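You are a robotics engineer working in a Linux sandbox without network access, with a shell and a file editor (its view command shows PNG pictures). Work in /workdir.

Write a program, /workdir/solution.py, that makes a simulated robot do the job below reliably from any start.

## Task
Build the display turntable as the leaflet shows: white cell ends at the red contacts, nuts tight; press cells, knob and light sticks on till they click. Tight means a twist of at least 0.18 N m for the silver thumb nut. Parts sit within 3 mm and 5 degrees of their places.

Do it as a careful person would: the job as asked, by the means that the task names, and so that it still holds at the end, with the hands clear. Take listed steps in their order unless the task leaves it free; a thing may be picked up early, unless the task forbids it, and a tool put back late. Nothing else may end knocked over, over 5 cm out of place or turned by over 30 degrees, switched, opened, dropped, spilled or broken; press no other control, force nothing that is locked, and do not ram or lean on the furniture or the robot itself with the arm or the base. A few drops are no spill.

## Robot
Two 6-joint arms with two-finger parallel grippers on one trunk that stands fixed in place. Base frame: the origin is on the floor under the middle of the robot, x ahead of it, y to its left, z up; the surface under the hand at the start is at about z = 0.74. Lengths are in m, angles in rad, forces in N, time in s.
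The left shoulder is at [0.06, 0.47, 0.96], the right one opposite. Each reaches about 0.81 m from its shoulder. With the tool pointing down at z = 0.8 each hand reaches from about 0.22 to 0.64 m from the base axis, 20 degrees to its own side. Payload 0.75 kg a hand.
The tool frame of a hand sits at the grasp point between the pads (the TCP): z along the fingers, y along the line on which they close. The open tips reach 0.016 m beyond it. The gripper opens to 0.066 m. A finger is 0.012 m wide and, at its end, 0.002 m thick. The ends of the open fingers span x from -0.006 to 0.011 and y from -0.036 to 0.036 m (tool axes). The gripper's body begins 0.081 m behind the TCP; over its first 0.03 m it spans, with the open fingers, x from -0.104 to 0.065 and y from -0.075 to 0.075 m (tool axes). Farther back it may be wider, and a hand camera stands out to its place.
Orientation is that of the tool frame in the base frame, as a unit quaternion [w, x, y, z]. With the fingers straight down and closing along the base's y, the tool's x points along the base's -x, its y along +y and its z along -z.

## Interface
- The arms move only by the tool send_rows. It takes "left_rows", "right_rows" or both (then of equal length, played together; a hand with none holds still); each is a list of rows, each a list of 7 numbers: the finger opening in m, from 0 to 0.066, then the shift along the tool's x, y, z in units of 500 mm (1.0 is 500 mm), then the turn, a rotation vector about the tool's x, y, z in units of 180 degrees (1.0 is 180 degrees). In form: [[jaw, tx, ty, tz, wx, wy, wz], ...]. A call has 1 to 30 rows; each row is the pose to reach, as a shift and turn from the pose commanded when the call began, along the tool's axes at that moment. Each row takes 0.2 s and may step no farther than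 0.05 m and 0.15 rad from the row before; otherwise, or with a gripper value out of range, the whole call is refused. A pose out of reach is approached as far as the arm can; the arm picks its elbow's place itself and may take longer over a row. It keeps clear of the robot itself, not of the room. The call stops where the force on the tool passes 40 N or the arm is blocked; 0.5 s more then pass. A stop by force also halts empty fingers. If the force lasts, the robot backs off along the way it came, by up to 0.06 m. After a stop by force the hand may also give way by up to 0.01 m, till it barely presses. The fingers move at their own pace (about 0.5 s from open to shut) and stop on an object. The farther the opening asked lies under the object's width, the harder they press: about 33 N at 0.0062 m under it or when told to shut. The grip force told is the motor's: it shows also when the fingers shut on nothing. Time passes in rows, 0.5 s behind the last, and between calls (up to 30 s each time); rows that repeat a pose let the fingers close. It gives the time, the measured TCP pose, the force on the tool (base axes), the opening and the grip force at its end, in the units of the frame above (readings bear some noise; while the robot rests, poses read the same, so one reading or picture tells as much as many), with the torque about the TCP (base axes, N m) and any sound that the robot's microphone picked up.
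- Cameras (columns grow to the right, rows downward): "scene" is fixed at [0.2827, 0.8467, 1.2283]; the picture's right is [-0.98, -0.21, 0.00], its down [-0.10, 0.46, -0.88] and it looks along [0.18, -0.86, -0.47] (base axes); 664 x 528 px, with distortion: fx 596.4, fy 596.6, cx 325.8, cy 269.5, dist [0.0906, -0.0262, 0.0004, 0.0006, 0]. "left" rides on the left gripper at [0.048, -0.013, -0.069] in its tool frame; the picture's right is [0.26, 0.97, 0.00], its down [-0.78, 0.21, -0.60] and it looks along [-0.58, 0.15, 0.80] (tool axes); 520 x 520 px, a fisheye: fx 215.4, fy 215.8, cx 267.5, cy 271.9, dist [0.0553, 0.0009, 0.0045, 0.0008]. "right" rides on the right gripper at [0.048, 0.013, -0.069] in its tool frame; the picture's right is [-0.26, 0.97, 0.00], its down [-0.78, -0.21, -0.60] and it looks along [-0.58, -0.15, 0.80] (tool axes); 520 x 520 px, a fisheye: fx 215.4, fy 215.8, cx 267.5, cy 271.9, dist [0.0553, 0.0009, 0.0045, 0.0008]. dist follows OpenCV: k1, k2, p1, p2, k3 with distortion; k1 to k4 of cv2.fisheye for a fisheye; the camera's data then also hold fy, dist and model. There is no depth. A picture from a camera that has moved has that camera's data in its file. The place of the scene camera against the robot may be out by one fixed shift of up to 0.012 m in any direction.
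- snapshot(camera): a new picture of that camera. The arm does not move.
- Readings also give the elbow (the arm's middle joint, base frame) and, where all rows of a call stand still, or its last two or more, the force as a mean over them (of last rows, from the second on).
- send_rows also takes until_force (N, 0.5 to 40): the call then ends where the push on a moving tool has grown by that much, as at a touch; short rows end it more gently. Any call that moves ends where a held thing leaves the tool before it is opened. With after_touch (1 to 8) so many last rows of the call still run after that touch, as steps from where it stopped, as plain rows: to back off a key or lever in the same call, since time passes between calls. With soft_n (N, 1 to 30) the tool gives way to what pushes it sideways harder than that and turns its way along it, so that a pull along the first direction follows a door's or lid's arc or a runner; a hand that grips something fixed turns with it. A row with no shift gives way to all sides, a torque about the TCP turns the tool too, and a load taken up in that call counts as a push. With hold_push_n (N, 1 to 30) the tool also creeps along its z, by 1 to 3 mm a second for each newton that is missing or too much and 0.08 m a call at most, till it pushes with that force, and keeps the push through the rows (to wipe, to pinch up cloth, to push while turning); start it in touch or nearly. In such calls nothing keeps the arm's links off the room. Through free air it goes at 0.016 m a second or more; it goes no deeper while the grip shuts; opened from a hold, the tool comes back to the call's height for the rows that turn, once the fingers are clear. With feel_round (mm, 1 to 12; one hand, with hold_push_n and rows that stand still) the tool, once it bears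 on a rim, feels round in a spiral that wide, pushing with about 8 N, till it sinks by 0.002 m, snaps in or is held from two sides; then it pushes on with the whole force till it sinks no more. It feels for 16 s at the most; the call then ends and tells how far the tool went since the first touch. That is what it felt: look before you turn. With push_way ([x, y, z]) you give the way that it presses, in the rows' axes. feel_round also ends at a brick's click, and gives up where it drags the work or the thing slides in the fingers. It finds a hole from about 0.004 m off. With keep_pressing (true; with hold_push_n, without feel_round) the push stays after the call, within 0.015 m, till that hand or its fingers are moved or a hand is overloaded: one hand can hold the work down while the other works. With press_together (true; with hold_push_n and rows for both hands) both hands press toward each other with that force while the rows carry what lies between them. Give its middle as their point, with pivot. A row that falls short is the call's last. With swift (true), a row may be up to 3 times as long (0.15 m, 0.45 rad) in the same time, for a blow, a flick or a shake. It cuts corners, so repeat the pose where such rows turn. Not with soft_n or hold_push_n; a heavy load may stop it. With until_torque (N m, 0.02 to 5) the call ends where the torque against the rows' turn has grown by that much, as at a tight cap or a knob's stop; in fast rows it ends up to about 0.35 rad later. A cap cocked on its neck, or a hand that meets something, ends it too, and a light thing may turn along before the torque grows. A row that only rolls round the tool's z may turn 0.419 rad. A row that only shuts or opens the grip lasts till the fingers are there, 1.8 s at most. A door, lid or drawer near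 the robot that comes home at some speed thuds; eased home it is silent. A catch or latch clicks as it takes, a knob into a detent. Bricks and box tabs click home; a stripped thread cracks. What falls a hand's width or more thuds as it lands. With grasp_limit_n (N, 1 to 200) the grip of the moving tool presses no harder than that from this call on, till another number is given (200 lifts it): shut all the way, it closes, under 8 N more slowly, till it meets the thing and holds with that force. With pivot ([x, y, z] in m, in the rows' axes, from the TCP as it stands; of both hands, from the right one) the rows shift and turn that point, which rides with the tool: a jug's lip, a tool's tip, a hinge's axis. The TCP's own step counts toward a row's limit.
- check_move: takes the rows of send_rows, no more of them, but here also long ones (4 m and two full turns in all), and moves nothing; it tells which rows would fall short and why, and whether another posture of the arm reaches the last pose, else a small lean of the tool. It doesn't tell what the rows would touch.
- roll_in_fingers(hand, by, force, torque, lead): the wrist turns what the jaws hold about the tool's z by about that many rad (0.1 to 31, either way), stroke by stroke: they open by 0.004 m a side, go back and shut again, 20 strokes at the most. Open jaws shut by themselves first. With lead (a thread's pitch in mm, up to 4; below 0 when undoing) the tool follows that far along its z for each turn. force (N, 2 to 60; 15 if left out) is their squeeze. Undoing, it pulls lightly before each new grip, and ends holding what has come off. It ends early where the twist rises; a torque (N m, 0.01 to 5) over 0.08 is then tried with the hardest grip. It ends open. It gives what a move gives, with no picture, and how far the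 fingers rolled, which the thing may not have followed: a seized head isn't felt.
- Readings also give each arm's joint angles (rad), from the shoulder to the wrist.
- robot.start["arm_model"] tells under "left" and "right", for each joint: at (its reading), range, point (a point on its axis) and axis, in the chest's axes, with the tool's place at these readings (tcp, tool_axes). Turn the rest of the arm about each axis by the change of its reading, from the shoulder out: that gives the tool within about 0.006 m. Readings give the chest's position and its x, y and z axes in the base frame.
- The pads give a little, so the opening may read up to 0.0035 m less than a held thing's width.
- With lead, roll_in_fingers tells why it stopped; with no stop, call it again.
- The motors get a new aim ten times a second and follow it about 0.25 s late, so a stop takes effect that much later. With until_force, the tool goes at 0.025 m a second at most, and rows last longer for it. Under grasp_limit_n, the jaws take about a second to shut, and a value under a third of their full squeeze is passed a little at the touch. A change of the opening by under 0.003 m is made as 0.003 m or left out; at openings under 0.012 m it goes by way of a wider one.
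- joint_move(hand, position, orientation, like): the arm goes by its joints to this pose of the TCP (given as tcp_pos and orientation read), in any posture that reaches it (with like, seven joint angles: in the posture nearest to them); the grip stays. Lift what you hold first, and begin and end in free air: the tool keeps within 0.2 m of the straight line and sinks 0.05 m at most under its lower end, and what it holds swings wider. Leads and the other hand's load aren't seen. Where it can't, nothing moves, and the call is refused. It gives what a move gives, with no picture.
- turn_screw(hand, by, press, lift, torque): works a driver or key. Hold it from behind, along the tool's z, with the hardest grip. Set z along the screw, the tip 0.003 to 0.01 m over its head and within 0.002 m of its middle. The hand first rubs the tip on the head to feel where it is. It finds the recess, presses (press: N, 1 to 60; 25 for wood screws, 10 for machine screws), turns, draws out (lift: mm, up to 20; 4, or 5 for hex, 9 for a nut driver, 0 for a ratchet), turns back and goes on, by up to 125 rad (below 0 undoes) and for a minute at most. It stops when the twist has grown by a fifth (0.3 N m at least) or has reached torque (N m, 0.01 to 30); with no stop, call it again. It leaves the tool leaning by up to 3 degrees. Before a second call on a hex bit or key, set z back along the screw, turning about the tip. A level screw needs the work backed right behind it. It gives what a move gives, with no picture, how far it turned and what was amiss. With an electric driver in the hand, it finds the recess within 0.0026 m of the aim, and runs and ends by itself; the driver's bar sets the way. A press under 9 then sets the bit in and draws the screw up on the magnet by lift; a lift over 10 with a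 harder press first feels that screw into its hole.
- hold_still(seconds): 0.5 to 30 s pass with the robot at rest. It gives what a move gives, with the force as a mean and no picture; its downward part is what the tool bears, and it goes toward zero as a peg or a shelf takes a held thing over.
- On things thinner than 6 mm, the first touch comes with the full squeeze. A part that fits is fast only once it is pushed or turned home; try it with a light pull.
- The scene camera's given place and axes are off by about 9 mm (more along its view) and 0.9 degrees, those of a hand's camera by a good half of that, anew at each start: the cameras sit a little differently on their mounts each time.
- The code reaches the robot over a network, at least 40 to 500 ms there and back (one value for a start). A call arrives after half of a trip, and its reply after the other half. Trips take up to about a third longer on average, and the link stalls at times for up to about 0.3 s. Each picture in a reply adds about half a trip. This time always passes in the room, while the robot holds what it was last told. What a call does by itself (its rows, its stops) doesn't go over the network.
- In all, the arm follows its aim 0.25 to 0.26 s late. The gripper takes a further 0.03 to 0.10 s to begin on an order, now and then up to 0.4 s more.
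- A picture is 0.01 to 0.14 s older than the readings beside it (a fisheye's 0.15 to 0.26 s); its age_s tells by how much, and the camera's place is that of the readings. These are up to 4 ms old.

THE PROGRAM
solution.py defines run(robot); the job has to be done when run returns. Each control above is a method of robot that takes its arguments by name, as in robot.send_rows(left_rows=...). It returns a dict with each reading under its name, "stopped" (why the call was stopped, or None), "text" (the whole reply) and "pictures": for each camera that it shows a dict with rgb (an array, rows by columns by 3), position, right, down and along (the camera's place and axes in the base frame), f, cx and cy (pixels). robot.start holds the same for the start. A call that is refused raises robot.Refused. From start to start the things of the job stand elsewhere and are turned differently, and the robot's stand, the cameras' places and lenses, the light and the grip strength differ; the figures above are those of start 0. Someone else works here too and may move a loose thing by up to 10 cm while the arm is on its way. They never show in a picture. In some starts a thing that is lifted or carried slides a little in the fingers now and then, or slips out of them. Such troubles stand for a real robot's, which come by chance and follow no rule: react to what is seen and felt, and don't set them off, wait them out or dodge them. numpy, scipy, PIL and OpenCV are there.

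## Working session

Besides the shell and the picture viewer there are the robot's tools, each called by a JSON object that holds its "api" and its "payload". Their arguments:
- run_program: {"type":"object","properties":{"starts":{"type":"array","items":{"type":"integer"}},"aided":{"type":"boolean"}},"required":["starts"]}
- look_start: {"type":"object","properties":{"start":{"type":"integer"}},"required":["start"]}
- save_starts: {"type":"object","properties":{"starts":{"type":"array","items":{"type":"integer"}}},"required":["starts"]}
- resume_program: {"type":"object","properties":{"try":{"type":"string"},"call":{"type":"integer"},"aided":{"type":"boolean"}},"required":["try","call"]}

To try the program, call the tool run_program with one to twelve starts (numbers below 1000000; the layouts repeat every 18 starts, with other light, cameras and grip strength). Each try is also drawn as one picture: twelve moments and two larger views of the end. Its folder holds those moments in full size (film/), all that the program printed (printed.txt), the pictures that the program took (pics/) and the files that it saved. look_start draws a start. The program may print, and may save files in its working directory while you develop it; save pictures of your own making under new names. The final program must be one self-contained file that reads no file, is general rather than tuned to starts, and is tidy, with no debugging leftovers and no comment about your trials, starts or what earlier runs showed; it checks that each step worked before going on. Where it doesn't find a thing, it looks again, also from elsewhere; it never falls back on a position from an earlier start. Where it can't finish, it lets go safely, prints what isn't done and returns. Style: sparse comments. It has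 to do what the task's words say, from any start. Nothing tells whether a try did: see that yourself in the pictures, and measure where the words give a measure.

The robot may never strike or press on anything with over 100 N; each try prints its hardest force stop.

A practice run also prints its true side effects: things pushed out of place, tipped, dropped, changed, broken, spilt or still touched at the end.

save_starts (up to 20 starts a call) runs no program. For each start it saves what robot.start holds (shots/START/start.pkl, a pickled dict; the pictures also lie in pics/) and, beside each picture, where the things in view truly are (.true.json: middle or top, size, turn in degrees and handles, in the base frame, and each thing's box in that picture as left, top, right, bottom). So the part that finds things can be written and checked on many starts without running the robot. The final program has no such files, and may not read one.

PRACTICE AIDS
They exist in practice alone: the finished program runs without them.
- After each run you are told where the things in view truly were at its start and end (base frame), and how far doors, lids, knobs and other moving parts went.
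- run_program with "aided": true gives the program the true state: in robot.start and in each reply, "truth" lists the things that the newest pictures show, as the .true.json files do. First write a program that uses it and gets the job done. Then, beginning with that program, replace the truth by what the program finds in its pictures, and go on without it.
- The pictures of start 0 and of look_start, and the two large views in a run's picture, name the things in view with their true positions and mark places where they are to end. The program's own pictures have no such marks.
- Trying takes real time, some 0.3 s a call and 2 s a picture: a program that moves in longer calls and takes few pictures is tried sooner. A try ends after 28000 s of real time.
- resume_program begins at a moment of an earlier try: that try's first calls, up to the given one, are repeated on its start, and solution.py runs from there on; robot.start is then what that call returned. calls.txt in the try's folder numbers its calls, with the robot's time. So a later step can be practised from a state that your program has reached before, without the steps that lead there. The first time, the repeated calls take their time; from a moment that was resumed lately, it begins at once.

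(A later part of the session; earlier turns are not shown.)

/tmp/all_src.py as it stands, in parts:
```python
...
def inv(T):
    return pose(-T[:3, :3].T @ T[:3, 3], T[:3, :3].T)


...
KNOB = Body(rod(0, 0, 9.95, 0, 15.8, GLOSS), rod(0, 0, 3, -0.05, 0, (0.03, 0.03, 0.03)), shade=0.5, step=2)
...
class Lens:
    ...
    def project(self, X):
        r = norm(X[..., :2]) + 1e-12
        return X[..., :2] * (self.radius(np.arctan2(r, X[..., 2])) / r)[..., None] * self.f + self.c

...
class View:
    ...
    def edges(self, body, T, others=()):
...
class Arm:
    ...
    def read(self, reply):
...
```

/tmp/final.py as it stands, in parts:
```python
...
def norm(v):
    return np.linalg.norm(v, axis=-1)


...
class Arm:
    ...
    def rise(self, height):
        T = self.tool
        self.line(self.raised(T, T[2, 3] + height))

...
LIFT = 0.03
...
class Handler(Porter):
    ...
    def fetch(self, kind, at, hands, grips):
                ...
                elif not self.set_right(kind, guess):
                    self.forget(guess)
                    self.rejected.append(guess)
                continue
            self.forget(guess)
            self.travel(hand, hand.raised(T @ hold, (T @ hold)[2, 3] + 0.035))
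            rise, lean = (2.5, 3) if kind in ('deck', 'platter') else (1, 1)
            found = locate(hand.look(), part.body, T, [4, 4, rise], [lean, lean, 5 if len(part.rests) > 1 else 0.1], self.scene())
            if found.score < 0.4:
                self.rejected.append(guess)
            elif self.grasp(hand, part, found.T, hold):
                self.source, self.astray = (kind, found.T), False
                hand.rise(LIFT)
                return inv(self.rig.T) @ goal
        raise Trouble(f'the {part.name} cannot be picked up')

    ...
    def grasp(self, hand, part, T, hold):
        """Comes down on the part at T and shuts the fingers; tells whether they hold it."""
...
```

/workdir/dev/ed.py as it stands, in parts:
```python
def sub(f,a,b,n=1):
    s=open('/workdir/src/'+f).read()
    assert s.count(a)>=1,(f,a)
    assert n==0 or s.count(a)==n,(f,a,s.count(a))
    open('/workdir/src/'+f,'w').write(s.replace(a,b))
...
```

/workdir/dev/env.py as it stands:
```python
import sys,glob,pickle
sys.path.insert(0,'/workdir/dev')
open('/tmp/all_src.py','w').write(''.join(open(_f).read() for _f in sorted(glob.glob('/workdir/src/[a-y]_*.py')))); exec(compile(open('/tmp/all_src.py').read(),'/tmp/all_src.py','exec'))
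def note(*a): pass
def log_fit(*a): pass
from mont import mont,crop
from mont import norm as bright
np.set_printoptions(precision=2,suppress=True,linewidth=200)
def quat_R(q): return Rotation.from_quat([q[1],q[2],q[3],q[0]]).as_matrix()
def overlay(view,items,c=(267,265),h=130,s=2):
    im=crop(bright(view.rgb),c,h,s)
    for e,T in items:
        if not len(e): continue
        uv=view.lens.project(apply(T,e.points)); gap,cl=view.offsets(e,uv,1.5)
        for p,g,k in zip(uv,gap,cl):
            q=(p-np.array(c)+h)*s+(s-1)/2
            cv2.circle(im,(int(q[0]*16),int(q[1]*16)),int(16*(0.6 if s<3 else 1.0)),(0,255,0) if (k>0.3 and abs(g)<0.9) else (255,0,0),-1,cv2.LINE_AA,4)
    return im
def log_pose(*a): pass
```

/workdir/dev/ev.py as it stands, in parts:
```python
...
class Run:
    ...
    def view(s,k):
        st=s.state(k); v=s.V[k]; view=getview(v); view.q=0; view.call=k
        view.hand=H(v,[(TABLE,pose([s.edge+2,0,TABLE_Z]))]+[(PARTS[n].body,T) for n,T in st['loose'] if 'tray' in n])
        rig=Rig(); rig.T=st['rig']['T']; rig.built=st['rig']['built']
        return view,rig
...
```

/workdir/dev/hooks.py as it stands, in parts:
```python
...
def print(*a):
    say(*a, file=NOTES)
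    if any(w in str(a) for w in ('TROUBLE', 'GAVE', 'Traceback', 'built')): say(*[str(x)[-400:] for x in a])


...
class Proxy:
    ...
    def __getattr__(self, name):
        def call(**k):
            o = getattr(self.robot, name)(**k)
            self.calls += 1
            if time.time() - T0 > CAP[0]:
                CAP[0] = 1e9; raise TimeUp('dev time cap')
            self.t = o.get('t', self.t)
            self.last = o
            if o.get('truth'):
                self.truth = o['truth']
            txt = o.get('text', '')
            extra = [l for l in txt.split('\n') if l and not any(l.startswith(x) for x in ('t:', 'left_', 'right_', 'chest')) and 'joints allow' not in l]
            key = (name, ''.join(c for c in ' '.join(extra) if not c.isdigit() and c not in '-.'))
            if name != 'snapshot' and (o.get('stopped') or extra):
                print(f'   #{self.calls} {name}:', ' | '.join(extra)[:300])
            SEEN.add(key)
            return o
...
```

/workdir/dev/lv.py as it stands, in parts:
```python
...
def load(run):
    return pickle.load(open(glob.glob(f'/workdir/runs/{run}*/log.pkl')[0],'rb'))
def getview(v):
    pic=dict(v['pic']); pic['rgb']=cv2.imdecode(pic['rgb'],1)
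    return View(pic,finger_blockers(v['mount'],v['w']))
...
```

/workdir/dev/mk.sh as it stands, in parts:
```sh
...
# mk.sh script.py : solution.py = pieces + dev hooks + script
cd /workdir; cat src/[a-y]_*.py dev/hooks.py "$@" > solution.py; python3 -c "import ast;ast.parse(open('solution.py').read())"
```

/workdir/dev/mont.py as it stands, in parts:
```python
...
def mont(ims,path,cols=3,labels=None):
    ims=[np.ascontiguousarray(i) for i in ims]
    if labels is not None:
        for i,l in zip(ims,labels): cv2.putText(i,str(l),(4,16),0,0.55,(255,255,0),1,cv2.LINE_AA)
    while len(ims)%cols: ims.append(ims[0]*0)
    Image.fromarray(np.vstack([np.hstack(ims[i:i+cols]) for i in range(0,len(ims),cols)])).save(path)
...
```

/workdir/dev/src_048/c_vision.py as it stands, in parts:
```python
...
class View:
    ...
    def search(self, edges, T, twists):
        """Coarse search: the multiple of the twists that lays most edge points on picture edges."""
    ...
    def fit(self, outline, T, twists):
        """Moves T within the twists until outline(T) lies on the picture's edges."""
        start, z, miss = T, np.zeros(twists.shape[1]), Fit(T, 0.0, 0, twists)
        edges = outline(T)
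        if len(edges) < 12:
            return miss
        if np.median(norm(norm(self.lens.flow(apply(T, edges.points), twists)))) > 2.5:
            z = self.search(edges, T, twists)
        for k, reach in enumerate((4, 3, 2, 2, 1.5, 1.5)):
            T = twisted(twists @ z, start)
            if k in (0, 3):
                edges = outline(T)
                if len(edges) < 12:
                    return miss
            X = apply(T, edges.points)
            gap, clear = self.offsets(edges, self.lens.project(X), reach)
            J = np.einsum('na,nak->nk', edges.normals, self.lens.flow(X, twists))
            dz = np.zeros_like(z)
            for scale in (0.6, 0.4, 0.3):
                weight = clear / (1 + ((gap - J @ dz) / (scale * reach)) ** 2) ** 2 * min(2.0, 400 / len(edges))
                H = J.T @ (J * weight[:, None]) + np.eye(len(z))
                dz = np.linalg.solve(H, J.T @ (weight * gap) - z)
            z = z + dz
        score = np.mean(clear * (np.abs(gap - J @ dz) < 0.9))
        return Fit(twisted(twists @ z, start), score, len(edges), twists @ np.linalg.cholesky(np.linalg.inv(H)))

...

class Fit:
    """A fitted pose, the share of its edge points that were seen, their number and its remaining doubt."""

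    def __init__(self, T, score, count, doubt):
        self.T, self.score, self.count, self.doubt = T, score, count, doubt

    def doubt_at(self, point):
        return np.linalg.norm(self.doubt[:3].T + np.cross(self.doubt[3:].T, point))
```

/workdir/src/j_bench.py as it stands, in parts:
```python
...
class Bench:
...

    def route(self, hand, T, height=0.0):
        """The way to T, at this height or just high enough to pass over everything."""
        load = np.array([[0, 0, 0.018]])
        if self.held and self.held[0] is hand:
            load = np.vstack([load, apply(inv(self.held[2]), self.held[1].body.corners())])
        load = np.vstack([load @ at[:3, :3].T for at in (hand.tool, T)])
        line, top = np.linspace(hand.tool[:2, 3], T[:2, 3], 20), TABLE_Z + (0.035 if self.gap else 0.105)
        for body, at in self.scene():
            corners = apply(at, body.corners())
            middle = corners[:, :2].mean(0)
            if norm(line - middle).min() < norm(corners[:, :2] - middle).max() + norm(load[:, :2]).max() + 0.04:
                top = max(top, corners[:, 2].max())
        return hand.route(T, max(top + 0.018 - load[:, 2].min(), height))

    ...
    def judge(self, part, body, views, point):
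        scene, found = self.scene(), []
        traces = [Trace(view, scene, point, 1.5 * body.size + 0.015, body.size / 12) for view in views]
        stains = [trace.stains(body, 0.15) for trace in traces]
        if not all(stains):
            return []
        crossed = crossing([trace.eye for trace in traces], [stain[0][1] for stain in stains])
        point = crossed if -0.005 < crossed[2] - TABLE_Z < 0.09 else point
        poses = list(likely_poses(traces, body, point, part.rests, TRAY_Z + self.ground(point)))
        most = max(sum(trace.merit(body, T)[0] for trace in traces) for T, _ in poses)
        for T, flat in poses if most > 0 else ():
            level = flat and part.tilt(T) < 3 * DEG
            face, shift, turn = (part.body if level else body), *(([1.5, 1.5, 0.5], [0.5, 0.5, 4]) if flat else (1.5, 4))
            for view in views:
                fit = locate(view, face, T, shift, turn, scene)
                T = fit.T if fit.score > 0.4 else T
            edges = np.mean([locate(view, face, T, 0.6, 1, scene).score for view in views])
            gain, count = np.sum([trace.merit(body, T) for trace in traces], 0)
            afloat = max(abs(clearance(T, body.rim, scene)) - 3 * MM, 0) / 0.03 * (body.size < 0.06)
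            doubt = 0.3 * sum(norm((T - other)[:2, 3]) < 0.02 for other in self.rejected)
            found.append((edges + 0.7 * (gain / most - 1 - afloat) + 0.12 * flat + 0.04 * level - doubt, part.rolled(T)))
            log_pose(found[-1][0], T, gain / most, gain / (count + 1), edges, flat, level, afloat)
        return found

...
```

```bash
cd /workdir/dev; python3 - <<'E'
from ed import *
s=open('../src/c_vision.py').read()
i=s.index('class Fit:')
s=s[:i]+'''class Fit:
    """A fitted pose, the share of its edge points that were seen, and their number."""

    def __init__(self, T, score, count):
        self.T, self.score, self.count = T, score, count
'''
s=s.replace("Fit(T, 0.0, 0, twists)","Fit(T, 0.0, 0)").replace(", score, len(edges), twists @ np.linalg.cholesky(np.linalg.inv(H)))",", score, len(edges))")
open('../src/c_vision.py','w').write(s)
E
cat ../src/g_hand.py; cd ..; cat runs/04[3-9]*/notes.txt runs/05*/notes.txt | python3 -c "
import sys,re,collections,numpy as np
d=collections.defaultdict(list)
for l in sys.stdin:
    m=re.search(r' pick ([a-z ]+) ([\d.e-]+) ',l)
    if m: d[m[1]].append(float(m[2]))
for k,v in d.items(): print(k,len(v),np.round(sorted(v)[:9],2),np.median(v))
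"
```

```text
# ---------------------------------------------------------------- an arm with its camera

TABLE_Z = 0.74
TABLE_TOP = pose([0, 0, TABLE_Z])
TIP = np.array([3, 0, 17]) * MM


class Hand(Arm):
    def __init__(self, robot, side):
        super().__init__(robot, side)
        self.setting = [(TABLE, TABLE_TOP)]
        self.mount = self.first_mount = measure_mount(View(robot.start['pictures'][side]), self.sign, self.width)[0]

    def look(self):
        self.read(self.robot.hold_still(seconds=0.5))
        view = View(self.robot.snapshot(camera=self.side)['pictures'][self.side], finger_blockers(self.mount, self.width))
        view.hand, view.q = self, self.q
        return view

    def camera(self, q):
        return forward(self.sign, q + self.offset)[0] @ self.mount


def staged(view, others):
    """The table and these bodies in the frame of a view's camera."""
    back = inv(view.hand.camera(view.q))
    return [(body, back @ T) for body, T in (*view.hand.setting, *others)]


def locate(view, body, T, shift, turn, others=(), axes=np.eye(3)):
    """Fits a body near pose T; shift (mm) and turn (degrees) are the doubts along and about the axes."""
    camera = view.hand.camera(view.q)
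    back = inv(camera)
    doubt = freedom(back @ pose(T[:3, 3], axes), np.array(shift) * MM, np.array(turn) * DEG)
    found = view.fit_body(body, back @ T, doubt, staged(view, others))
    found.seen, found.T = found.T, camera @ found.T
    return found


def on_table(x, y, yaw):
    return pose([x, y, TABLE_Z], rot_z(yaw))


def calibrate(hands, sights):
    """Joint offsets and camera mounts from views of the base; each is a hand, its joint angles and the pose seen."""
    doubt = np.tile(np.r_[25, 7, 7, 45, 30, 35, 0.3, 0.3, 0.7, 5, 5, 5] * 1e-3, 2)

    def adopt(x):
        for hand, v in zip(hands, (x[:24] * doubt).reshape(2, 12)):
            hand.offset = v[:6]
            hand.mount = pose(TIP + v[6:9], rot(v[9:])) @ pose(-TIP) @ hand.first_mount

    def misses(x):
        adopt(x)
        out = [x[:24]]
        for hand, q, seen in sights:
            D = inv(on_table(*x[24:])) @ hand.camera(q) @ seen
            out += [D[:3, 3] / (0.4 * MM), rotvec(D[:3, :3]) / (0.2 * DEG)]
        return np.concatenate(out)

    T = sights[0][0].camera(sights[0][1]) @ sights[0][2]
    best = least_squares(misses, np.r_[np.zeros(24), T[:2, 3], yaw_of(T)], loss='soft_l1', f_scale=3, x_scale='jac', xtol=1e-4)
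    adopt(best.x)
    return on_table(*best.x[24:]), np.sqrt(np.mean(best.fun[24:] ** 2))
motor 34 [0.   0.   0.   0.04 0.71 0.72 0.75 0.77 0.78] 0.797
cell 64 [0.03 0.15 0.18 0.18 0.18 0.2  0.36 0.74 0.75] 0.86
orange gear 32 [0.   0.   0.44 0.55 0.58 0.59 0.61 0.62 0.63] 0.7435
blue gear 30 [0.   0.59 0.6  0.62 0.63 0.65 0.66 0.67 0.67] 0.7115
green gear 30 [0.   0.65 0.66 0.7  0.7  0.71 0.72 0.73 0.74] 0.783
deck 26 [0.51 0.53 0.55 0.56 0.56 0.59 0.76 0.83 0.84] 0.8845000000000001
thumb nut 112 [0.   0.04 0.61 0.62 0.63 0.64 0.65 0.68 0.68] 0.839
wheel 91 [0.42 0.56 0.74 0.75 0.81 0.83 0.84 0.86 0.87] 0.955
knob 27 [0.13 0.28 0.31 0.4  0.51 0.54 0.57 0.58 0.59] 0.626
platter 27 [0.58 0.6  0.63 0.67 0.69 0.7  0.71 0.71 0.71] 0.776
light stick 57 [0.09 0.28 0.74 0.77 0.77 0.78 0.78 0.78 0.78] 0.862
backdrop 55 [0.16 0.68 0.75 0.81 0.81 0.83 0.85 0.86 0.86] 0.934
```

```bash
cd /workdir; grep -H " pick knob" runs/04[3-9]*/notes.txt runs/05*/notes.txt | awk '$4<0.56' | cut -c1-140; cat dev/lv.py; cat dev/ev.py
```

```text
runs/043_start6/notes.txt:834@1280 pick knob 0.536 39 [-1.4 -0.1 -0.2] lean 0.00104 right
runs/043_start9/notes.txt:785@1301 pick knob 0.513 40 [-2.1 1.7 -0.3] lean 0.0043 right
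runs/049_start21/notes.txt:382@642 pick knob 0.131 52 [-2.1 -3.5 -0.1] lean 0.00743 right
runs/049_start21/notes.txt:1219@2140 pick knob 0.281 50 [0.3 -0.3 -0.1] lean 0.0364 right
runs/049_start22/notes.txt:593@1108 pick knob 0.308 51 [-1.2 1.0 -0.0] lean 0.0198 right
runs/050_start48/notes.txt:824@1576 pick knob 0.402 39 [-1.1 -0.5 -0.3] lean 0.00538 right
"""lv.py run call [call...] : overlays of the fits logged for these snapshot calls -> dev/m1.png"""
from env import *
import sys
def load(run):
    return pickle.load(open(glob.glob(f'/workdir/runs/{run}*/log.pkl')[0],'rb'))
def getview(v):
    pic=dict(v['pic']); pic['rgb']=cv2.imdecode(pic['rgb'],1)
    return View(pic,finger_blockers(v['mount'],v['w']))
def show(run,calls,h=170,s=1.6,cols=3,out='/workdir/dev/m1.png',c=(267,272),bare=False):
    LOG,V=load(run); ims=[];labs=[]
    for k in calls:
        k=max(x for x in V if x<=k); v=V[k]; view=getview(v); items=[]; lab=f'{k}'
        last={}
        for l in LOG:
            if l['call']==k: last[(l['name'],tuple((l['T'][:2,3]*40).round()))]=l
        for l in last.values():
            back=inv(v['cam'])
            oth=[(TABLE,back@TABLE_TOP)]+[(globals()[n],back@at) for n,at in l['others'] if n!='?']
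            if l['name']!='?': items.append((view.edges(globals()[l['name']],l['seen'],oth),l['seen'])); lab+=f" {l['name'][:5]} {l['score']:.2f}"
        ims.append(overlay(view,[] if bare else items,c,h,s)); labs.append(lab)
    mont(ims,out,min(cols,len(ims)),labs)
if __name__=='__main__':
    a=[x for x in sys.argv[2:] if '=' not in x]; kw={x.split('=')[0]:eval(x.split('=')[1]) for x in sys.argv[2:] if '=' in x}
    show(sys.argv[1],[int(x) for x in a],**kw)
"""helpers: rebuild the job state at a logged view"""
from lv import *
import re,os
class H:
    def __init__(s,v,setting): s.c,s.mount,s.setting,s.width=v['cam'],v['mount'],setting,v['w']
    def camera(s,q): return s.c
def unf(o):
    if isinstance(o,tuple) and len(o)>1 and isinstance(o[0],str) and o[0]=='@':
        return {k:unf(v) for k,v in o[4].items()} if o[1]=='obj' else o
    return o
class Run:
    def __init__(s,run):
        s.dir=glob.glob(f'/workdir/runs/{run}')[0]; s.LOG,s.V=load(run)
        s.st={int(re.findall(r'\d+',f)[-1]):f for f in glob.glob(s.dir+'/state_*.pkl')}
        s.edge=float(re.search(r'lane \(.*?\) (\S+)',open(s.dir+'/notes.txt').read())[1])
    def state(s,k): return unf(pickle.load(open(s.st[max([x for x in s.st if x<=k] or [min(s.st)])],'rb')))
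    def view(s,k):
        st=s.state(k); v=s.V[k]; view=getview(v); view.q=0; view.call=k
        view.hand=H(v,[(TABLE,pose([s.edge+2,0,TABLE_Z]))]+[(PARTS[n].body,T) for n,T in st['loose'] if 'tray' in n])
        rig=Rig(); rig.T=st['rig']['T']; rig.built=st['rig']['built']
        return view,rig
    def truth(s,k,name): return [t for t in s.V[k]['truth'] if name in t['name']]
def bodies(l): return [(globals()[n],at) for n,at in l if n!='?']
```

```bash
cd /workdir/dev; python3 - <<'E'
from lv import *
ims=[];labs=[]
for run,k,name in [('050_start48',824,'KNOB'),('049_start21',382,'KNOB'),('049_start21',1219,'KNOB'),('049_start22',593,'KNOB'),('043_start9',785,'KNOB')]:
    LOG,V=load(run); v=V[k]; view=getview(v); l=[l for l in LOG if l['call']==k and l['name']==name][-1]
    c=view.lens.project(l['seen'][:3,3]).round().astype(int)
    for it in ([],[(view.edges(KNOB,l['seen']),l['seen'])]):
        ims.append(overlay(view,it,tuple(c),40,3)); labs.append(f"{run[4:]} {l['score']:.2f}")
mont(ims,'/workdir/dev/m1.png',4,labs)
E
```

```text
(no output)
```

View /workdir/dev/m1.png

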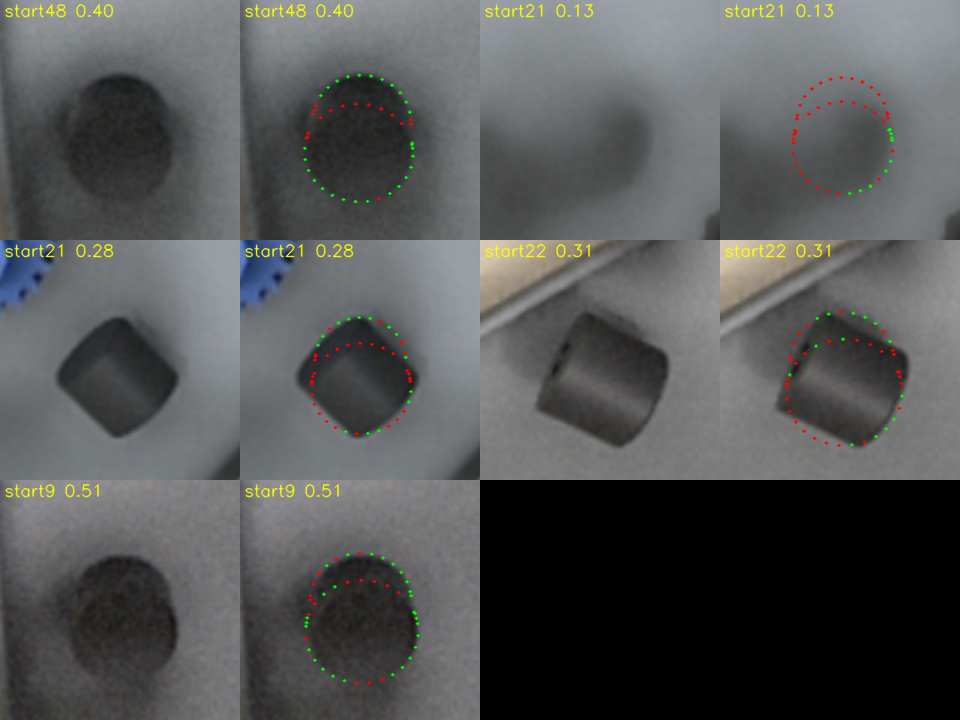

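```bash
cd /workdir/dev; python3 - <<'E'
from ed import *
sub('j_bench.py','''    def route(self, hand, T, height=0.0):''','''    def failures(self, T):
        """How often a part could not be taken at this place."""
        return sum(norm((T - other)[:2, 3]) < 0.02 for other in self.rejected)

    def route(self, hand, T, height=0.0):''')
sub('j_bench.py','''            doubt = 0.3 * sum(norm((T - other)[:2, 3]) < 0.02 for other in self.rejected)
''','''            doubt = 0.15 * min(self.failures(T), 4)
''')
sub('l_build.py','''            if found.score < 0.4:
                self.rejected.append(guess)
            elif self.grasp(hand, part, found.T, hold):
                self.source, self.astray = (kind, found.T), False
                hand.rise(LIFT)
                return inv(self.rig.T) @ goal
''','''            if found.score > (0.32 if self.failures(guess) else 0.4) and self.grasp(hand, part, found.T, hold):
                self.source, self.astray, self.rejected = (kind, found.T), False, []
                hand.rise(LIFT)
                return inv(self.rig.T) @ goal
            self.rejected.append(guess)
''')
s=open('hooks.py').read()
s=s.replace("""if l and not any(l.startswith(x) for x in ('t:', 'left_', 'right_', 'chest')) and""","""if l and not any(l.startswith(x) for x in ('t:', 'left_', 'right_', 'chest', 'stops so')) and""")
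open('hooks.py','w').write(s)
E
./mk.sh dev/x6.py; python3 strip.py /tmp/final.py
```

```text
undefined set() unused {'__len__'} lines 2142 longest 145
```

{"api": "run_program", "payload": {"starts": [51,37,41,46,38,39,40,42], "aided": true}}

```text
start 51: the program ran to its end; ended at 1946 s after 1297 calls; force stops 0; side effects: none; picture: runs/052_start51/film.png
truly, at the start (base frame, m): turntable base middle [0.567, 0.026, 0.77], turned 31.0 degrees; gear motor middle [0.485, -0.25, 0.757], turned 0.0 degrees; green gear middle [0.56, -0.172, 0.754], turned -90.0 degrees; blue gear middle [0.485, -0.172, 0.754], turned -90.0 degrees; orange gear middle [0.643, -0.172, 0.768], turned -90.0 degrees; plywood deck middle [0.555, 0.315, 0.763], turned -90.0 degrees; red wheel middle [0.39, 0.405, 0.751], turned -90.0 degrees; red wheel middle [0.39, 0.345, 0.751], turned -90.0 degrees; red wheel middle [0.39, 0.285, 0.751], turned -90.0 degrees; red wheel middle [0.39, 0.225, 0.751], turned -90.0 degrees; round platter middle [0.701, -0.355, 0.763], turned -168.0 degrees; green backdrop middle [0.673, 0.315, 0.794], turned -90.0 degrees; round cell middle [0.404, -0.205, 0.757], turned -90.0 degrees; round cell middle [0.404, -0.305, 0.757], turned -90.0 degrees; silver thumb nut middle [0.435, 0.405, 0.752], turned -90.0 degrees; silver thumb nut middle [0.435, 0.345, 0.752], turned -90.0 degrees
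truly, at the end (base frame, m): turntable base middle [0.381, 0.019, 0.77], turned -93.0 degrees; gear motor middle [0.374, -0.048, 0.759], turned -3.0 degrees; plywood deck middle [0.381, 0.02, 0.794], turned -93.0 degrees; red wheel middle [0.383, 0.064, 0.798], turned -3.0 degrees; round platter middle [0.381, 0.02, 0.817], turned -110.0 degrees; green backdrop middle [0.674, 0.315, 0.794], turned -90.0 degrees; round cell middle [0.363, 0.088, 0.763], turned -94.0 degrees; round cell middle [0.407, 0.086, 0.763], turned -93.0 degrees; silver thumb nut middle [0.309, -0.067, 0.799], turned -162.0 degrees; silver thumb nut middle [0.318, 0.112, 0.799], turned -134.0 degrees; silver thumb nut middle [0.454, 0.106, 0.799], turned -146.0 degrees; silver thumb nut middle [0.445, -0.074, 0.799], turned -162.0 degrees; speed knob middle [0.309, -0.016, 0.803], turned -75.0 degrees; light stick middle [0.376, -0.068, 0.825], turned -119.0 degrees; light stick middle [0.385, 0.108, 0.825], turned -152.0 degrees; deck tray middle [0.526, 0.314, 0.753], turned -90.0 degrees
1059@1576 TROUBLE the backdrop cannot be picked up 
1091@1624 TROUBLE the backdrop cannot be picked up 
1123@1673 TROUBLE the backdrop cannot be picked up 
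1155@1721 TROUBLE the backdrop cannot be picked up 
1187@1770 TROUBLE the backdrop cannot be picked up 
1219@1819 TROUBLE the backdrop cannot be picked up 
1251@1868 TROUBLE the backdrop cannot be picked up 
1283@1918 TROUBLE the backdrop cannot be picked up 
GAVE UP: the backdrop cannot be picked up. Not fitted: backdrop.
built 19 backdrop [0, 0]

start 37: the program ran to its end; ended at 2190 s after 1284 calls; force stops 0; side effects: none; picture: runs/052_start37/film.png
truly, at the start (base frame, m): turntable base middle [0.556, 0.069, 0.77], turned -103.0 degrees; gear motor middle [0.485, -0.2, 0.757], turned 0.0 degrees; green gear middle [0.56, -0.122, 0.754], turned -90.0 degrees; blue gear middle [0.485, -0.122, 0.754], turned -90.0 degrees; orange gear middle [0.643, -0.122, 0.768], turned -90.0 degrees; plywood deck middle [0.555, 0.365, 0.763], turned -90.0 degrees; red wheel middle [0.39, 0.455, 0.751], turned -90.0 degrees; red wheel middle [0.39, 0.395, 0.751], turned -90.0 degrees; red wheel middle [0.39, 0.335, 0.751], turned -90.0 degrees; red wheel middle [0.39, 0.275, 0.751], turned -90.0 degrees; round platter middle [0.669, -0.299, 0.766], turned 172.0 degrees; green backdrop middle [0.673, 0.365, 0.794], turned -90.0 degrees; round cell middle [0.404, -0.155, 0.757], turned -90.0 degrees; round cell middle [0.404, -0.255, 0.757], turned -90.0 degrees; silver thumb nut middle [0.435, 0.455, 0.752], turned -90.0 degrees; silver thumb nut middle [0.435, 0.395, 0.752], turned -90.0 degrees
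truly, at the end (base frame, m): turntable base middle [0.381, 0.053, 0.77], turned -91.0 degrees; gear motor middle [0.376, -0.014, 0.759], turned -1.0 degrees; plywood deck middle [0.381, 0.054, 0.794], turned -92.0 degrees; round platter middle [0.381, 0.054, 0.817], turned -144.0 degrees; green backdrop middle [0.674, 0.373, 0.794], turned -90.0 degrees; round cell middle [0.36, 0.122, 0.763], turned -92.0 degrees; round cell middle [0.404, 0.121, 0.763], turned -91.0 degrees; silver thumb nut middle [0.447, -0.038, 0.799], turned 175.0 degrees; silver thumb nut middle [0.451, 0.142, 0.799], turned -140.0 degrees; silver thumb nut middle [0.315, 0.145, 0.799], turned 142.0 degrees; silver thumb nut middle [0.311, -0.035, 0.799], turned -151.0 degrees; speed knob middle [0.31, 0.015, 0.803], turned -61.0 degrees; light stick middle [0.379, -0.035, 0.825], turned -121.0 degrees; light stick middle [0.383, 0.143, 0.825], turned -91.0 degrees; deck tray middle [0.525, 0.365, 0.753], turned -90.0 degrees; gear tray middle [0.525, -0.205, 0.747], turned -90.0 degrees
1046@1768 TROUBLE the backdrop cannot be picked up 
1078@1823 TROUBLE the backdrop cannot be picked up 
1110@1880 TROUBLE the backdrop cannot be picked up 
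1142@1936 TROUBLE the backdrop cannot be picked up 
1174@1992 TROUBLE the backdrop cannot be picked up 
1206@2048 TROUBLE the backdrop cannot be picked up 
1238@2103 TROUBLE the backdrop cannot be picked up 
1270@2159 TROUBLE the backdrop cannot be picked up 
GAVE UP: the backdrop cannot be picked up. Not fitted: backdrop.
built 19 backdrop [2, 2]

start 41: the program ran to its end; ended at 2278 s after 1208 calls; force stops 0; side effects: none; picture: runs/052_start41/film.png
truly, at the start (base frame, m): turntable base middle [0.509, 0.034, 0.77], turned 20.0 degrees; gear motor middle [0.551, -0.254, 0.757], turned -179.0 degrees; green gear middle [0.585, -0.17, 0.754], turned -92.0 degrees; blue gear middle [0.51, -0.168, 0.754], turned -92.0 degrees; orange gear middle [0.668, -0.173, 0.768], turned -92.0 degrees; plywood deck middle [0.555, 0.315, 0.763], turned -90.0 degrees; red wheel middle [0.39, 0.405, 0.751], turned -90.0 degrees; red wheel middle [0.39, 0.345, 0.751], turned -90.0 degrees; red wheel middle [0.39, 0.285, 0.751], turned -90.0 degrees; red wheel middle [0.39, 0.225, 0.751], turned -90.0 degrees; round platter middle [0.69, -0.32, 0.765], turned -117.0 degrees; green backdrop middle [0.673, 0.315, 0.794], turned -90.0 degrees; round cell middle [0.428, -0.198, 0.757], turned -92.0 degrees; round cell middle [0.424, -0.298, 0.757], turned -92.0 degrees; silver thumb nut middle [0.435, 0.405, 0.752], turned -90.0 degrees; silver thumb nut middle [0.435, 0.345, 0.752], turned -90.0 degrees
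truly, at the end (base frame, m): turntable base middle [0.383, 0.022, 0.77], turned -91.0 degrees; gear motor middle [0.378, -0.045, 0.759], turned 0.0 degrees; plywood deck middle [0.383, 0.022, 0.794], turned -90.0 degrees; round platter middle [0.383, 0.023, 0.817], turned -73.0 degrees; green backdrop middle [0.672, 0.315, 0.794], turned -90.0 degrees; silver thumb nut middle [0.452, 0.112, 0.799], turned -144.0 degrees; silver thumb nut middle [0.316, 0.113, 0.799], turned -148.0 degrees; silver thumb nut middle [0.45, -0.068, 0.799], turned -133.0 degrees; silver thumb nut middle [0.314, -0.067, 0.799], turned -157.0 degrees; speed knob middle [0.312, -0.017, 0.803], turned 19.0 degrees; light stick middle [0.384, 0.11, 0.825], turned -98.0 degrees; light stick middle [0.382, -0.066, 0.825], turned -130.0 degrees; deck tray middle [0.524, 0.315, 0.753], turned -90.0 degrees; gear tray middle [0.547, -0.252, 0.747], turned -92.0 degrees
970@1819 TROUBLE the backdrop cannot be picked up 
1002@1879 TROUBLE the backdrop cannot be picked up 
1034@1941 TROUBLE the backdrop cannot be picked up 
1066@2002 TROUBLE the backdrop cannot be picked up 
1098@2062 TROUBLE the backdrop cannot be picked up 
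1130@2123 TROUBLE the backdrop cannot be picked up 
1162@2183 TROUBLE the backdrop cannot be picked up 
1194@2244 TROUBLE the backdrop cannot be picked up 
GAVE UP: the backdrop cannot be picked up. Not fitted: backdrop.
built 19 backdrop [0, 0]

start 46: the program ran to its end; ended at 1798 s after 929 calls; force stops 0; side effects: none; picture: runs/052_start46/film.png
truly, at the start (base frame, m): turntable base middle [0.504, 0.066, 0.77], turned 78.0 degrees; gear motor middle [0.489, -0.199, 0.757], turned 1.0 degrees; green gear middle [0.563, -0.119, 0.754], turned -89.0 degrees; blue gear middle [0.488, -0.121, 0.754], turned -89.0 degrees; orange gear middle [0.646, -0.118, 0.768], turned -89.0 degrees; plywood deck middle [0.546, 0.369, 0.763], turned -83.0 degrees; red wheel middle [0.371, 0.437, 0.751], turned -83.0 degrees; red wheel middle [0.378, 0.378, 0.751], turned -83.0 degrees; red wheel middle [0.386, 0.318, 0.751], turned -83.0 degrees; red wheel middle [0.393, 0.259, 0.751], turned -83.0 degrees; round platter middle [0.623, -0.277, 0.767], turned -7.0 degrees; green backdrop middle [0.663, 0.383, 0.794], turned -83.0 degrees; round cell middle [0.407, -0.155, 0.757], turned -89.0 degrees; round cell middle [0.409, -0.255, 0.757], turned -89.0 degrees; silver thumb nut middle [0.415, 0.443, 0.752], turned -83.0 degrees; silver thumb nut middle [0.423, 0.383, 0.752], turned -83.0 degrees
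truly, at the end (base frame, m): turntable base middle [0.414, 0.071, 0.77], turned -112.0 degrees; gear motor middle [0.385, 0.01, 0.759], turned -22.0 degrees; plywood deck middle [0.415, 0.071, 0.794], turned -112.0 degrees; round platter middle [0.415, 0.071, 0.817], turned 31.0 degrees; green backdrop middle [0.486, 0.043, 0.841], turned -112.0 degrees; silver thumb nut middle [0.318, 0.012, 0.799], turned -162.0 degrees; silver thumb nut middle [0.384, 0.179, 0.799], turned -136.0 degrees; silver thumb nut middle [0.511, 0.129, 0.799], turned -130.0 degrees; silver thumb nut middle [0.444, -0.038, 0.799], turned -128.0 degrees; speed knob middle [0.335, 0.06, 0.803], turned -128.0 degrees; light stick middle [0.383, -0.011, 0.825], turned -101.0 degrees; light stick middle [0.448, 0.153, 0.825], turned -140.0 degrees; deck tray middle [0.516, 0.365, 0.753], turned -83.0 degrees; gear tray middle [0.527, -0.199, 0.747], turned -90.0 degrees
The turntable is built.
built 20 backdrop [3, 3]

start 38: the program ran to its end; ended at 1523 s after 979 calls; force stops 0; side effects: none; picture: runs/052_start38/film.png
truly, at the start (base frame, m): turntable base middle [0.426, 0.034, 0.77], turned 14.0 degrees; gear motor middle [0.397, -0.247, 0.757], turned -2.0 degrees; green gear middle [0.474, -0.172, 0.754], turned -92.0 degrees; blue gear middle [0.399, -0.17, 0.754], turned -92.0 degrees; orange gear middle [0.557, -0.175, 0.768], turned -92.0 degrees; plywood deck middle [0.457, 0.315, 0.763], turned -92.0 degrees; red wheel middle [0.295, 0.41, 0.751], turned -92.0 degrees; red wheel middle [0.293, 0.35, 0.751], turned -92.0 degrees; red wheel middle [0.291, 0.29, 0.751], turned -92.0 degrees; red wheel middle [0.289, 0.23, 0.751], turned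 -92.0 degrees; round platter middle [0.591, -0.35, 0.765], turned 13.0 degrees; green backdrop middle [0.575, 0.312, 0.794], turned -92.0 degrees; round cell middle [0.317, -0.2, 0.757], turned -92.0 degrees; round cell middle [0.314, -0.3, 0.757], turned -92.0 degrees; silver thumb nut middle [0.34, 0.409, 0.752], turned -92.0 degrees; silver thumb nut middle [0.338, 0.349, 0.752], turned -92.0 degrees
truly, at the end (base frame, m): turntable base middle [0.361, 0.047, 0.77], turned -94.0 degrees; gear motor middle [0.352, -0.019, 0.759], turned -4.0 degrees; plywood deck middle [0.362, 0.048, 0.794], turned -94.0 degrees; round platter middle [0.362, 0.047, 0.817], turned 70.0 degrees; green backdrop middle [0.437, 0.042, 0.841], turned -94.0 degrees; round cell middle [0.344, 0.117, 0.763], turned -95.0 degrees; round cell middle [0.388, 0.114, 0.763], turned -94.0 degrees; silver thumb nut middle [0.3, 0.142, 0.799], turned -134.0 degrees; silver thumb nut middle [0.287, -0.037, 0.799], turned -153.0 degrees; silver thumb nut middle [0.436, 0.132, 0.799], turned -143.0 degrees; silver thumb nut middle [0.423, -0.047, 0.799], turned -134.0 degrees; speed knob middle [0.289, 0.013, 0.803], turned -45.0 degrees; light stick middle [0.355, -0.04, 0.825], turned -126.0 degrees; light stick middle [0.368, 0.136, 0.825], turned -94.0 degrees; deck tray middle [0.425, 0.317, 0.753], turned -92.0 degrees; gear tray middle [0.436, -0.254, 0.747], turned -92.0 degrees
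944@1468 TROUBLE the backdrop is not home yet 
The turntable is built.
built 20 backdrop [2, 2]

start 39: the program ran to its end; ended at 1470 s after 951 calls; force stops 0; side effects: none; picture: runs/052_start39/film.png
truly, at the start (base frame, m): turntable base middle [0.398, 0.08, 0.77], turned -39.0 degrees; gear motor middle [0.417, -0.203, 0.757], turned 98.0 degrees; green gear middle [0.461, -0.117, 0.754], turned -89.0 degrees; blue gear middle [0.386, -0.118, 0.754], turned -89.0 degrees; orange gear middle [0.544, -0.115, 0.768], turned -89.0 degrees; plywood deck middle [0.452, 0.368, 0.763], turned -89.0 degrees; red wheel middle [0.285, 0.454, 0.751], turned -89.0 degrees; red wheel middle [0.287, 0.394, 0.751], turned -89.0 degrees; red wheel middle [0.288, 0.334, 0.751], turned -89.0 degrees; red wheel middle [0.289, 0.274, 0.751], turned -89.0 degrees; round platter middle [0.54, -0.242, 0.767], turned -101.0 degrees; green backdrop middle [0.57, 0.37, 0.794], turned -89.0 degrees; round cell middle [0.305, -0.152, 0.757], turned -89.0 degrees; round cell middle [0.307, -0.252, 0.757], turned -89.0 degrees; silver thumb nut middle [0.33, 0.455, 0.752], turned -89.0 degrees; silver thumb nut middle [0.332, 0.395, 0.752], turned -89.0 degrees
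truly, at the end (base frame, m): turntable base middle [0.358, 0.063, 0.77], turned -92.0 degrees; gear motor middle [0.352, -0.004, 0.759], turned -2.0 degrees; plywood deck middle [0.358, 0.064, 0.794], turned -92.0 degrees; round platter middle [0.358, 0.064, 0.817], turned -74.0 degrees; green backdrop middle [0.432, 0.062, 0.841], turned -92.0 degrees; silver thumb nut middle [0.429, 0.151, 0.799], turned -161.0 degrees; silver thumb nut middle [0.293, 0.155, 0.799], turned -145.0 degrees; silver thumb nut middle [0.287, -0.025, 0.799], turned -151.0 degrees; silver thumb nut middle [0.423, -0.029, 0.799], turned -170.0 degrees; speed knob middle [0.286, 0.027, 0.803], turned -96.0 degrees; light stick middle [0.355, -0.024, 0.825], turned -121.0 degrees; light stick middle [0.361, 0.152, 0.825], turned -93.0 degrees; deck tray middle [0.422, 0.367, 0.753], turned -89.0 degrees; gear tray middle [0.427, -0.2, 0.747], turned -89.0 degrees
The turntable is built.
built 20 backdrop [0, 0]

start 40: the program ran to its end; ended at 2637 s after 1531 calls; force stops 0; side effects: tt deck is still touched; tt nut3 is still touched; picture: runs/052_start40/film.png
truly, at the start (base frame, m): turntable base middle [0.508, 0.022, 0.77], turned -178.0 degrees; gear motor middle [0.49, -0.343, 0.757], turned -145.0 degrees; green gear middle [0.521, -0.219, 0.754], turned -90.0 degrees; blue gear middle [0.446, -0.219, 0.754], turned -90.0 degrees; orange gear middle [0.604, -0.218, 0.768], turned -90.0 degrees; plywood deck middle [0.505, 0.265, 0.763], turned -90.0 degrees; red wheel middle [0.34, 0.355, 0.751], turned -90.0 degrees; red wheel middle [0.34, 0.295, 0.751], turned -90.0 degrees; red wheel middle [0.34, 0.235, 0.751], turned -90.0 degrees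; red wheel middle [0.34, 0.175, 0.751], turned -90.0 degrees; round platter middle [0.662, -0.373, 0.763], turned -155.0 degrees; green backdrop middle [0.623, 0.265, 0.794], turned -90.0 degrees; round cell middle [0.366, -0.253, 0.757], turned -90.0 degrees; round cell middle [0.366, -0.353, 0.757], turned -90.0 degrees; silver thumb nut middle [0.385, 0.355, 0.752], turned -90.0 degrees; silver thumb nut middle [0.385, 0.295, 0.752], turned -90.0 degrees
truly, at the end (base frame, m): turntable base middle [0.293, -0.047, 0.775], turned -116.0 degrees; gear motor middle [0.26, -0.105, 0.757], turned -27.0 degrees; orange gear middle [0.288, -0.047, 0.792], turned -86.0 degrees; plywood deck middle [0.288, -0.046, 0.799], turned -116.0 degrees; red wheel middle [0.34, 0.355, 0.751], turned -90.0 degrees; red wheel middle [0.34, 0.295, 0.751], turned -90.0 degrees; red wheel middle [0.34, 0.235, 0.751], turned -90.0 degrees; red wheel middle [0.34, 0.175, 0.751], turned -90.0 degrees; round platter middle [0.663, -0.373, 0.763], turned -155.0 degrees; green backdrop middle [0.623, 0.265, 0.794], turned -90.0 degrees; round cell middle [0.305, 0.024, 0.77], turned -115.0 degrees; round cell middle [0.343, 0.004, 0.777], turned -116.0 degrees; silver thumb nut middle [0.267, 0.064, 0.799], turned -171.0 degrees; silver thumb nut middle [0.386, 0.003, 0.823], turned -163.0 degrees; silver thumb nut middle [0.149, -0.068, 0.057], turned -19.0 degrees; silver thumb nut middle [0.188, -0.097, 0.784], turned 169.0 degrees
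68@152 TROUBLE stopped in row 4 (left hand): the arm was blocked; the commanded pose is now the measured one 
109@212 TROUBLE stopped in row 5 (left hand): the arm was blocked; the commanded pose is now the measured one 
591@910 TROUBLE the nut has left the fingers 
611@943 TROUBLE the thumb nut has left its seat 
1210@2136 TROUBLE stopped in row 12 (left hand): the held thing left the tool; the commanded pose is now the measured one 
1400@2480 TROUBLE a pose was out of reach 
1421@2508 TROUBLE the base is nowhere to be seen 
1441@2530 TROUBLE the base is nowhere to be seen 
1461@2552 TROUBLE the base is nowhere to be seen 
1481@2574 TROUBLE the base is nowhere to be seen 
1501@2597 TROUBLE the base is nowhere to be seen 
1521@2619 TROUBLE the base is nowhere to be seen 
GAVE UP: the base is nowhere to be seen. Not fitted: thumb nut, wheel, wheel, wheel, wheel, knob, platter, light stick, light stick, backdrop.
Traceback s, **k)
  File "solution.py", line 2349, in play
    ok = _play(plans, **k)
  File "solution.py", line 727, in play
    reply = next(iter(plans)).robot.send_rows(**{f'{arm.side}_rows': arm.rows(aims) for arm, aims in chunk.items()})
  File "solution.py", line 2226, in call
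    CAP[0] = 1e9; raise TimeUp('dev time cap')
                  ^^^^^^^^^^^^^^^^^^^^^^^^^^^^
<run_path>.TimeUp: dev time cap

start 42: the program ran to its end; ended at 1467 s after 989 calls; force stops 0; side effects: none; picture: runs/052_start42/film.png
truly, at the start (base frame, m): turntable base middle [0.489, 0.081, 0.77], turned -160.0 degrees; gear motor middle [0.437, -0.19, 0.757], turned -83.0 degrees; green gear middle [0.525, -0.115, 0.754], turned -91.0 degrees; blue gear middle [0.45, -0.114, 0.754], turned -91.0 degrees; orange gear middle [0.608, -0.116, 0.768], turned -91.0 degrees; plywood deck middle [0.505, 0.365, 0.763], turned -90.0 degrees; red wheel middle [0.34, 0.455, 0.751], turned -90.0 degrees; red wheel middle [0.34, 0.395, 0.751], turned -90.0 degrees; red wheel middle [0.34, 0.335, 0.751], turned -90.0 degrees; red wheel middle [0.34, 0.275, 0.751], turned -90.0 degrees; round platter middle [0.662, -0.269, 0.763], turned 34.0 degrees; green backdrop middle [0.623, 0.365, 0.794], turned -90.0 degrees; round cell middle [0.369, -0.147, 0.757], turned -91.0 degrees; round cell middle [0.368, -0.247, 0.757], turned -91.0 degrees; silver thumb nut middle [0.385, 0.455, 0.752], turned -90.0 degrees; silver thumb nut middle [0.385, 0.395, 0.752], turned -90.0 degrees
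truly, at the end (base frame, m): turntable base middle [0.354, 0.057, 0.77], turned -92.0 degrees; gear motor middle [0.347, -0.01, 0.759], turned -2.0 degrees; plywood deck middle [0.353, 0.058, 0.794], turned -92.0 degrees; red wheel middle [0.355, 0.101, 0.798], turned -3.0 degrees; round platter middle [0.353, 0.057, 0.817], turned 74.0 degrees; green backdrop middle [0.429, 0.054, 0.841], turned -93.0 degrees; round cell middle [0.334, 0.126, 0.763], turned -93.0 degrees; round cell middle [0.378, 0.125, 0.763], turned -92.0 degrees; silver thumb nut middle [0.418, -0.035, 0.799], turned 177.0 degrees; silver thumb nut middle [0.289, 0.15, 0.799], turned -155.0 degrees; silver thumb nut middle [0.425, 0.145, 0.799], turned -141.0 degrees; silver thumb nut middle [0.282, -0.03, 0.799], turned -147.0 degrees; speed knob middle [0.282, 0.021, 0.803], turned 163.0 degrees; light stick middle [0.357, 0.146, 0.825], turned 177.0 degrees; light stick middle [0.35, -0.03, 0.825], turned -108.0 degrees; deck tray middle [0.477, 0.367, 0.753], turned -90.0 degrees
The turntable is built.
built 20 backdrop [2, 2]
```

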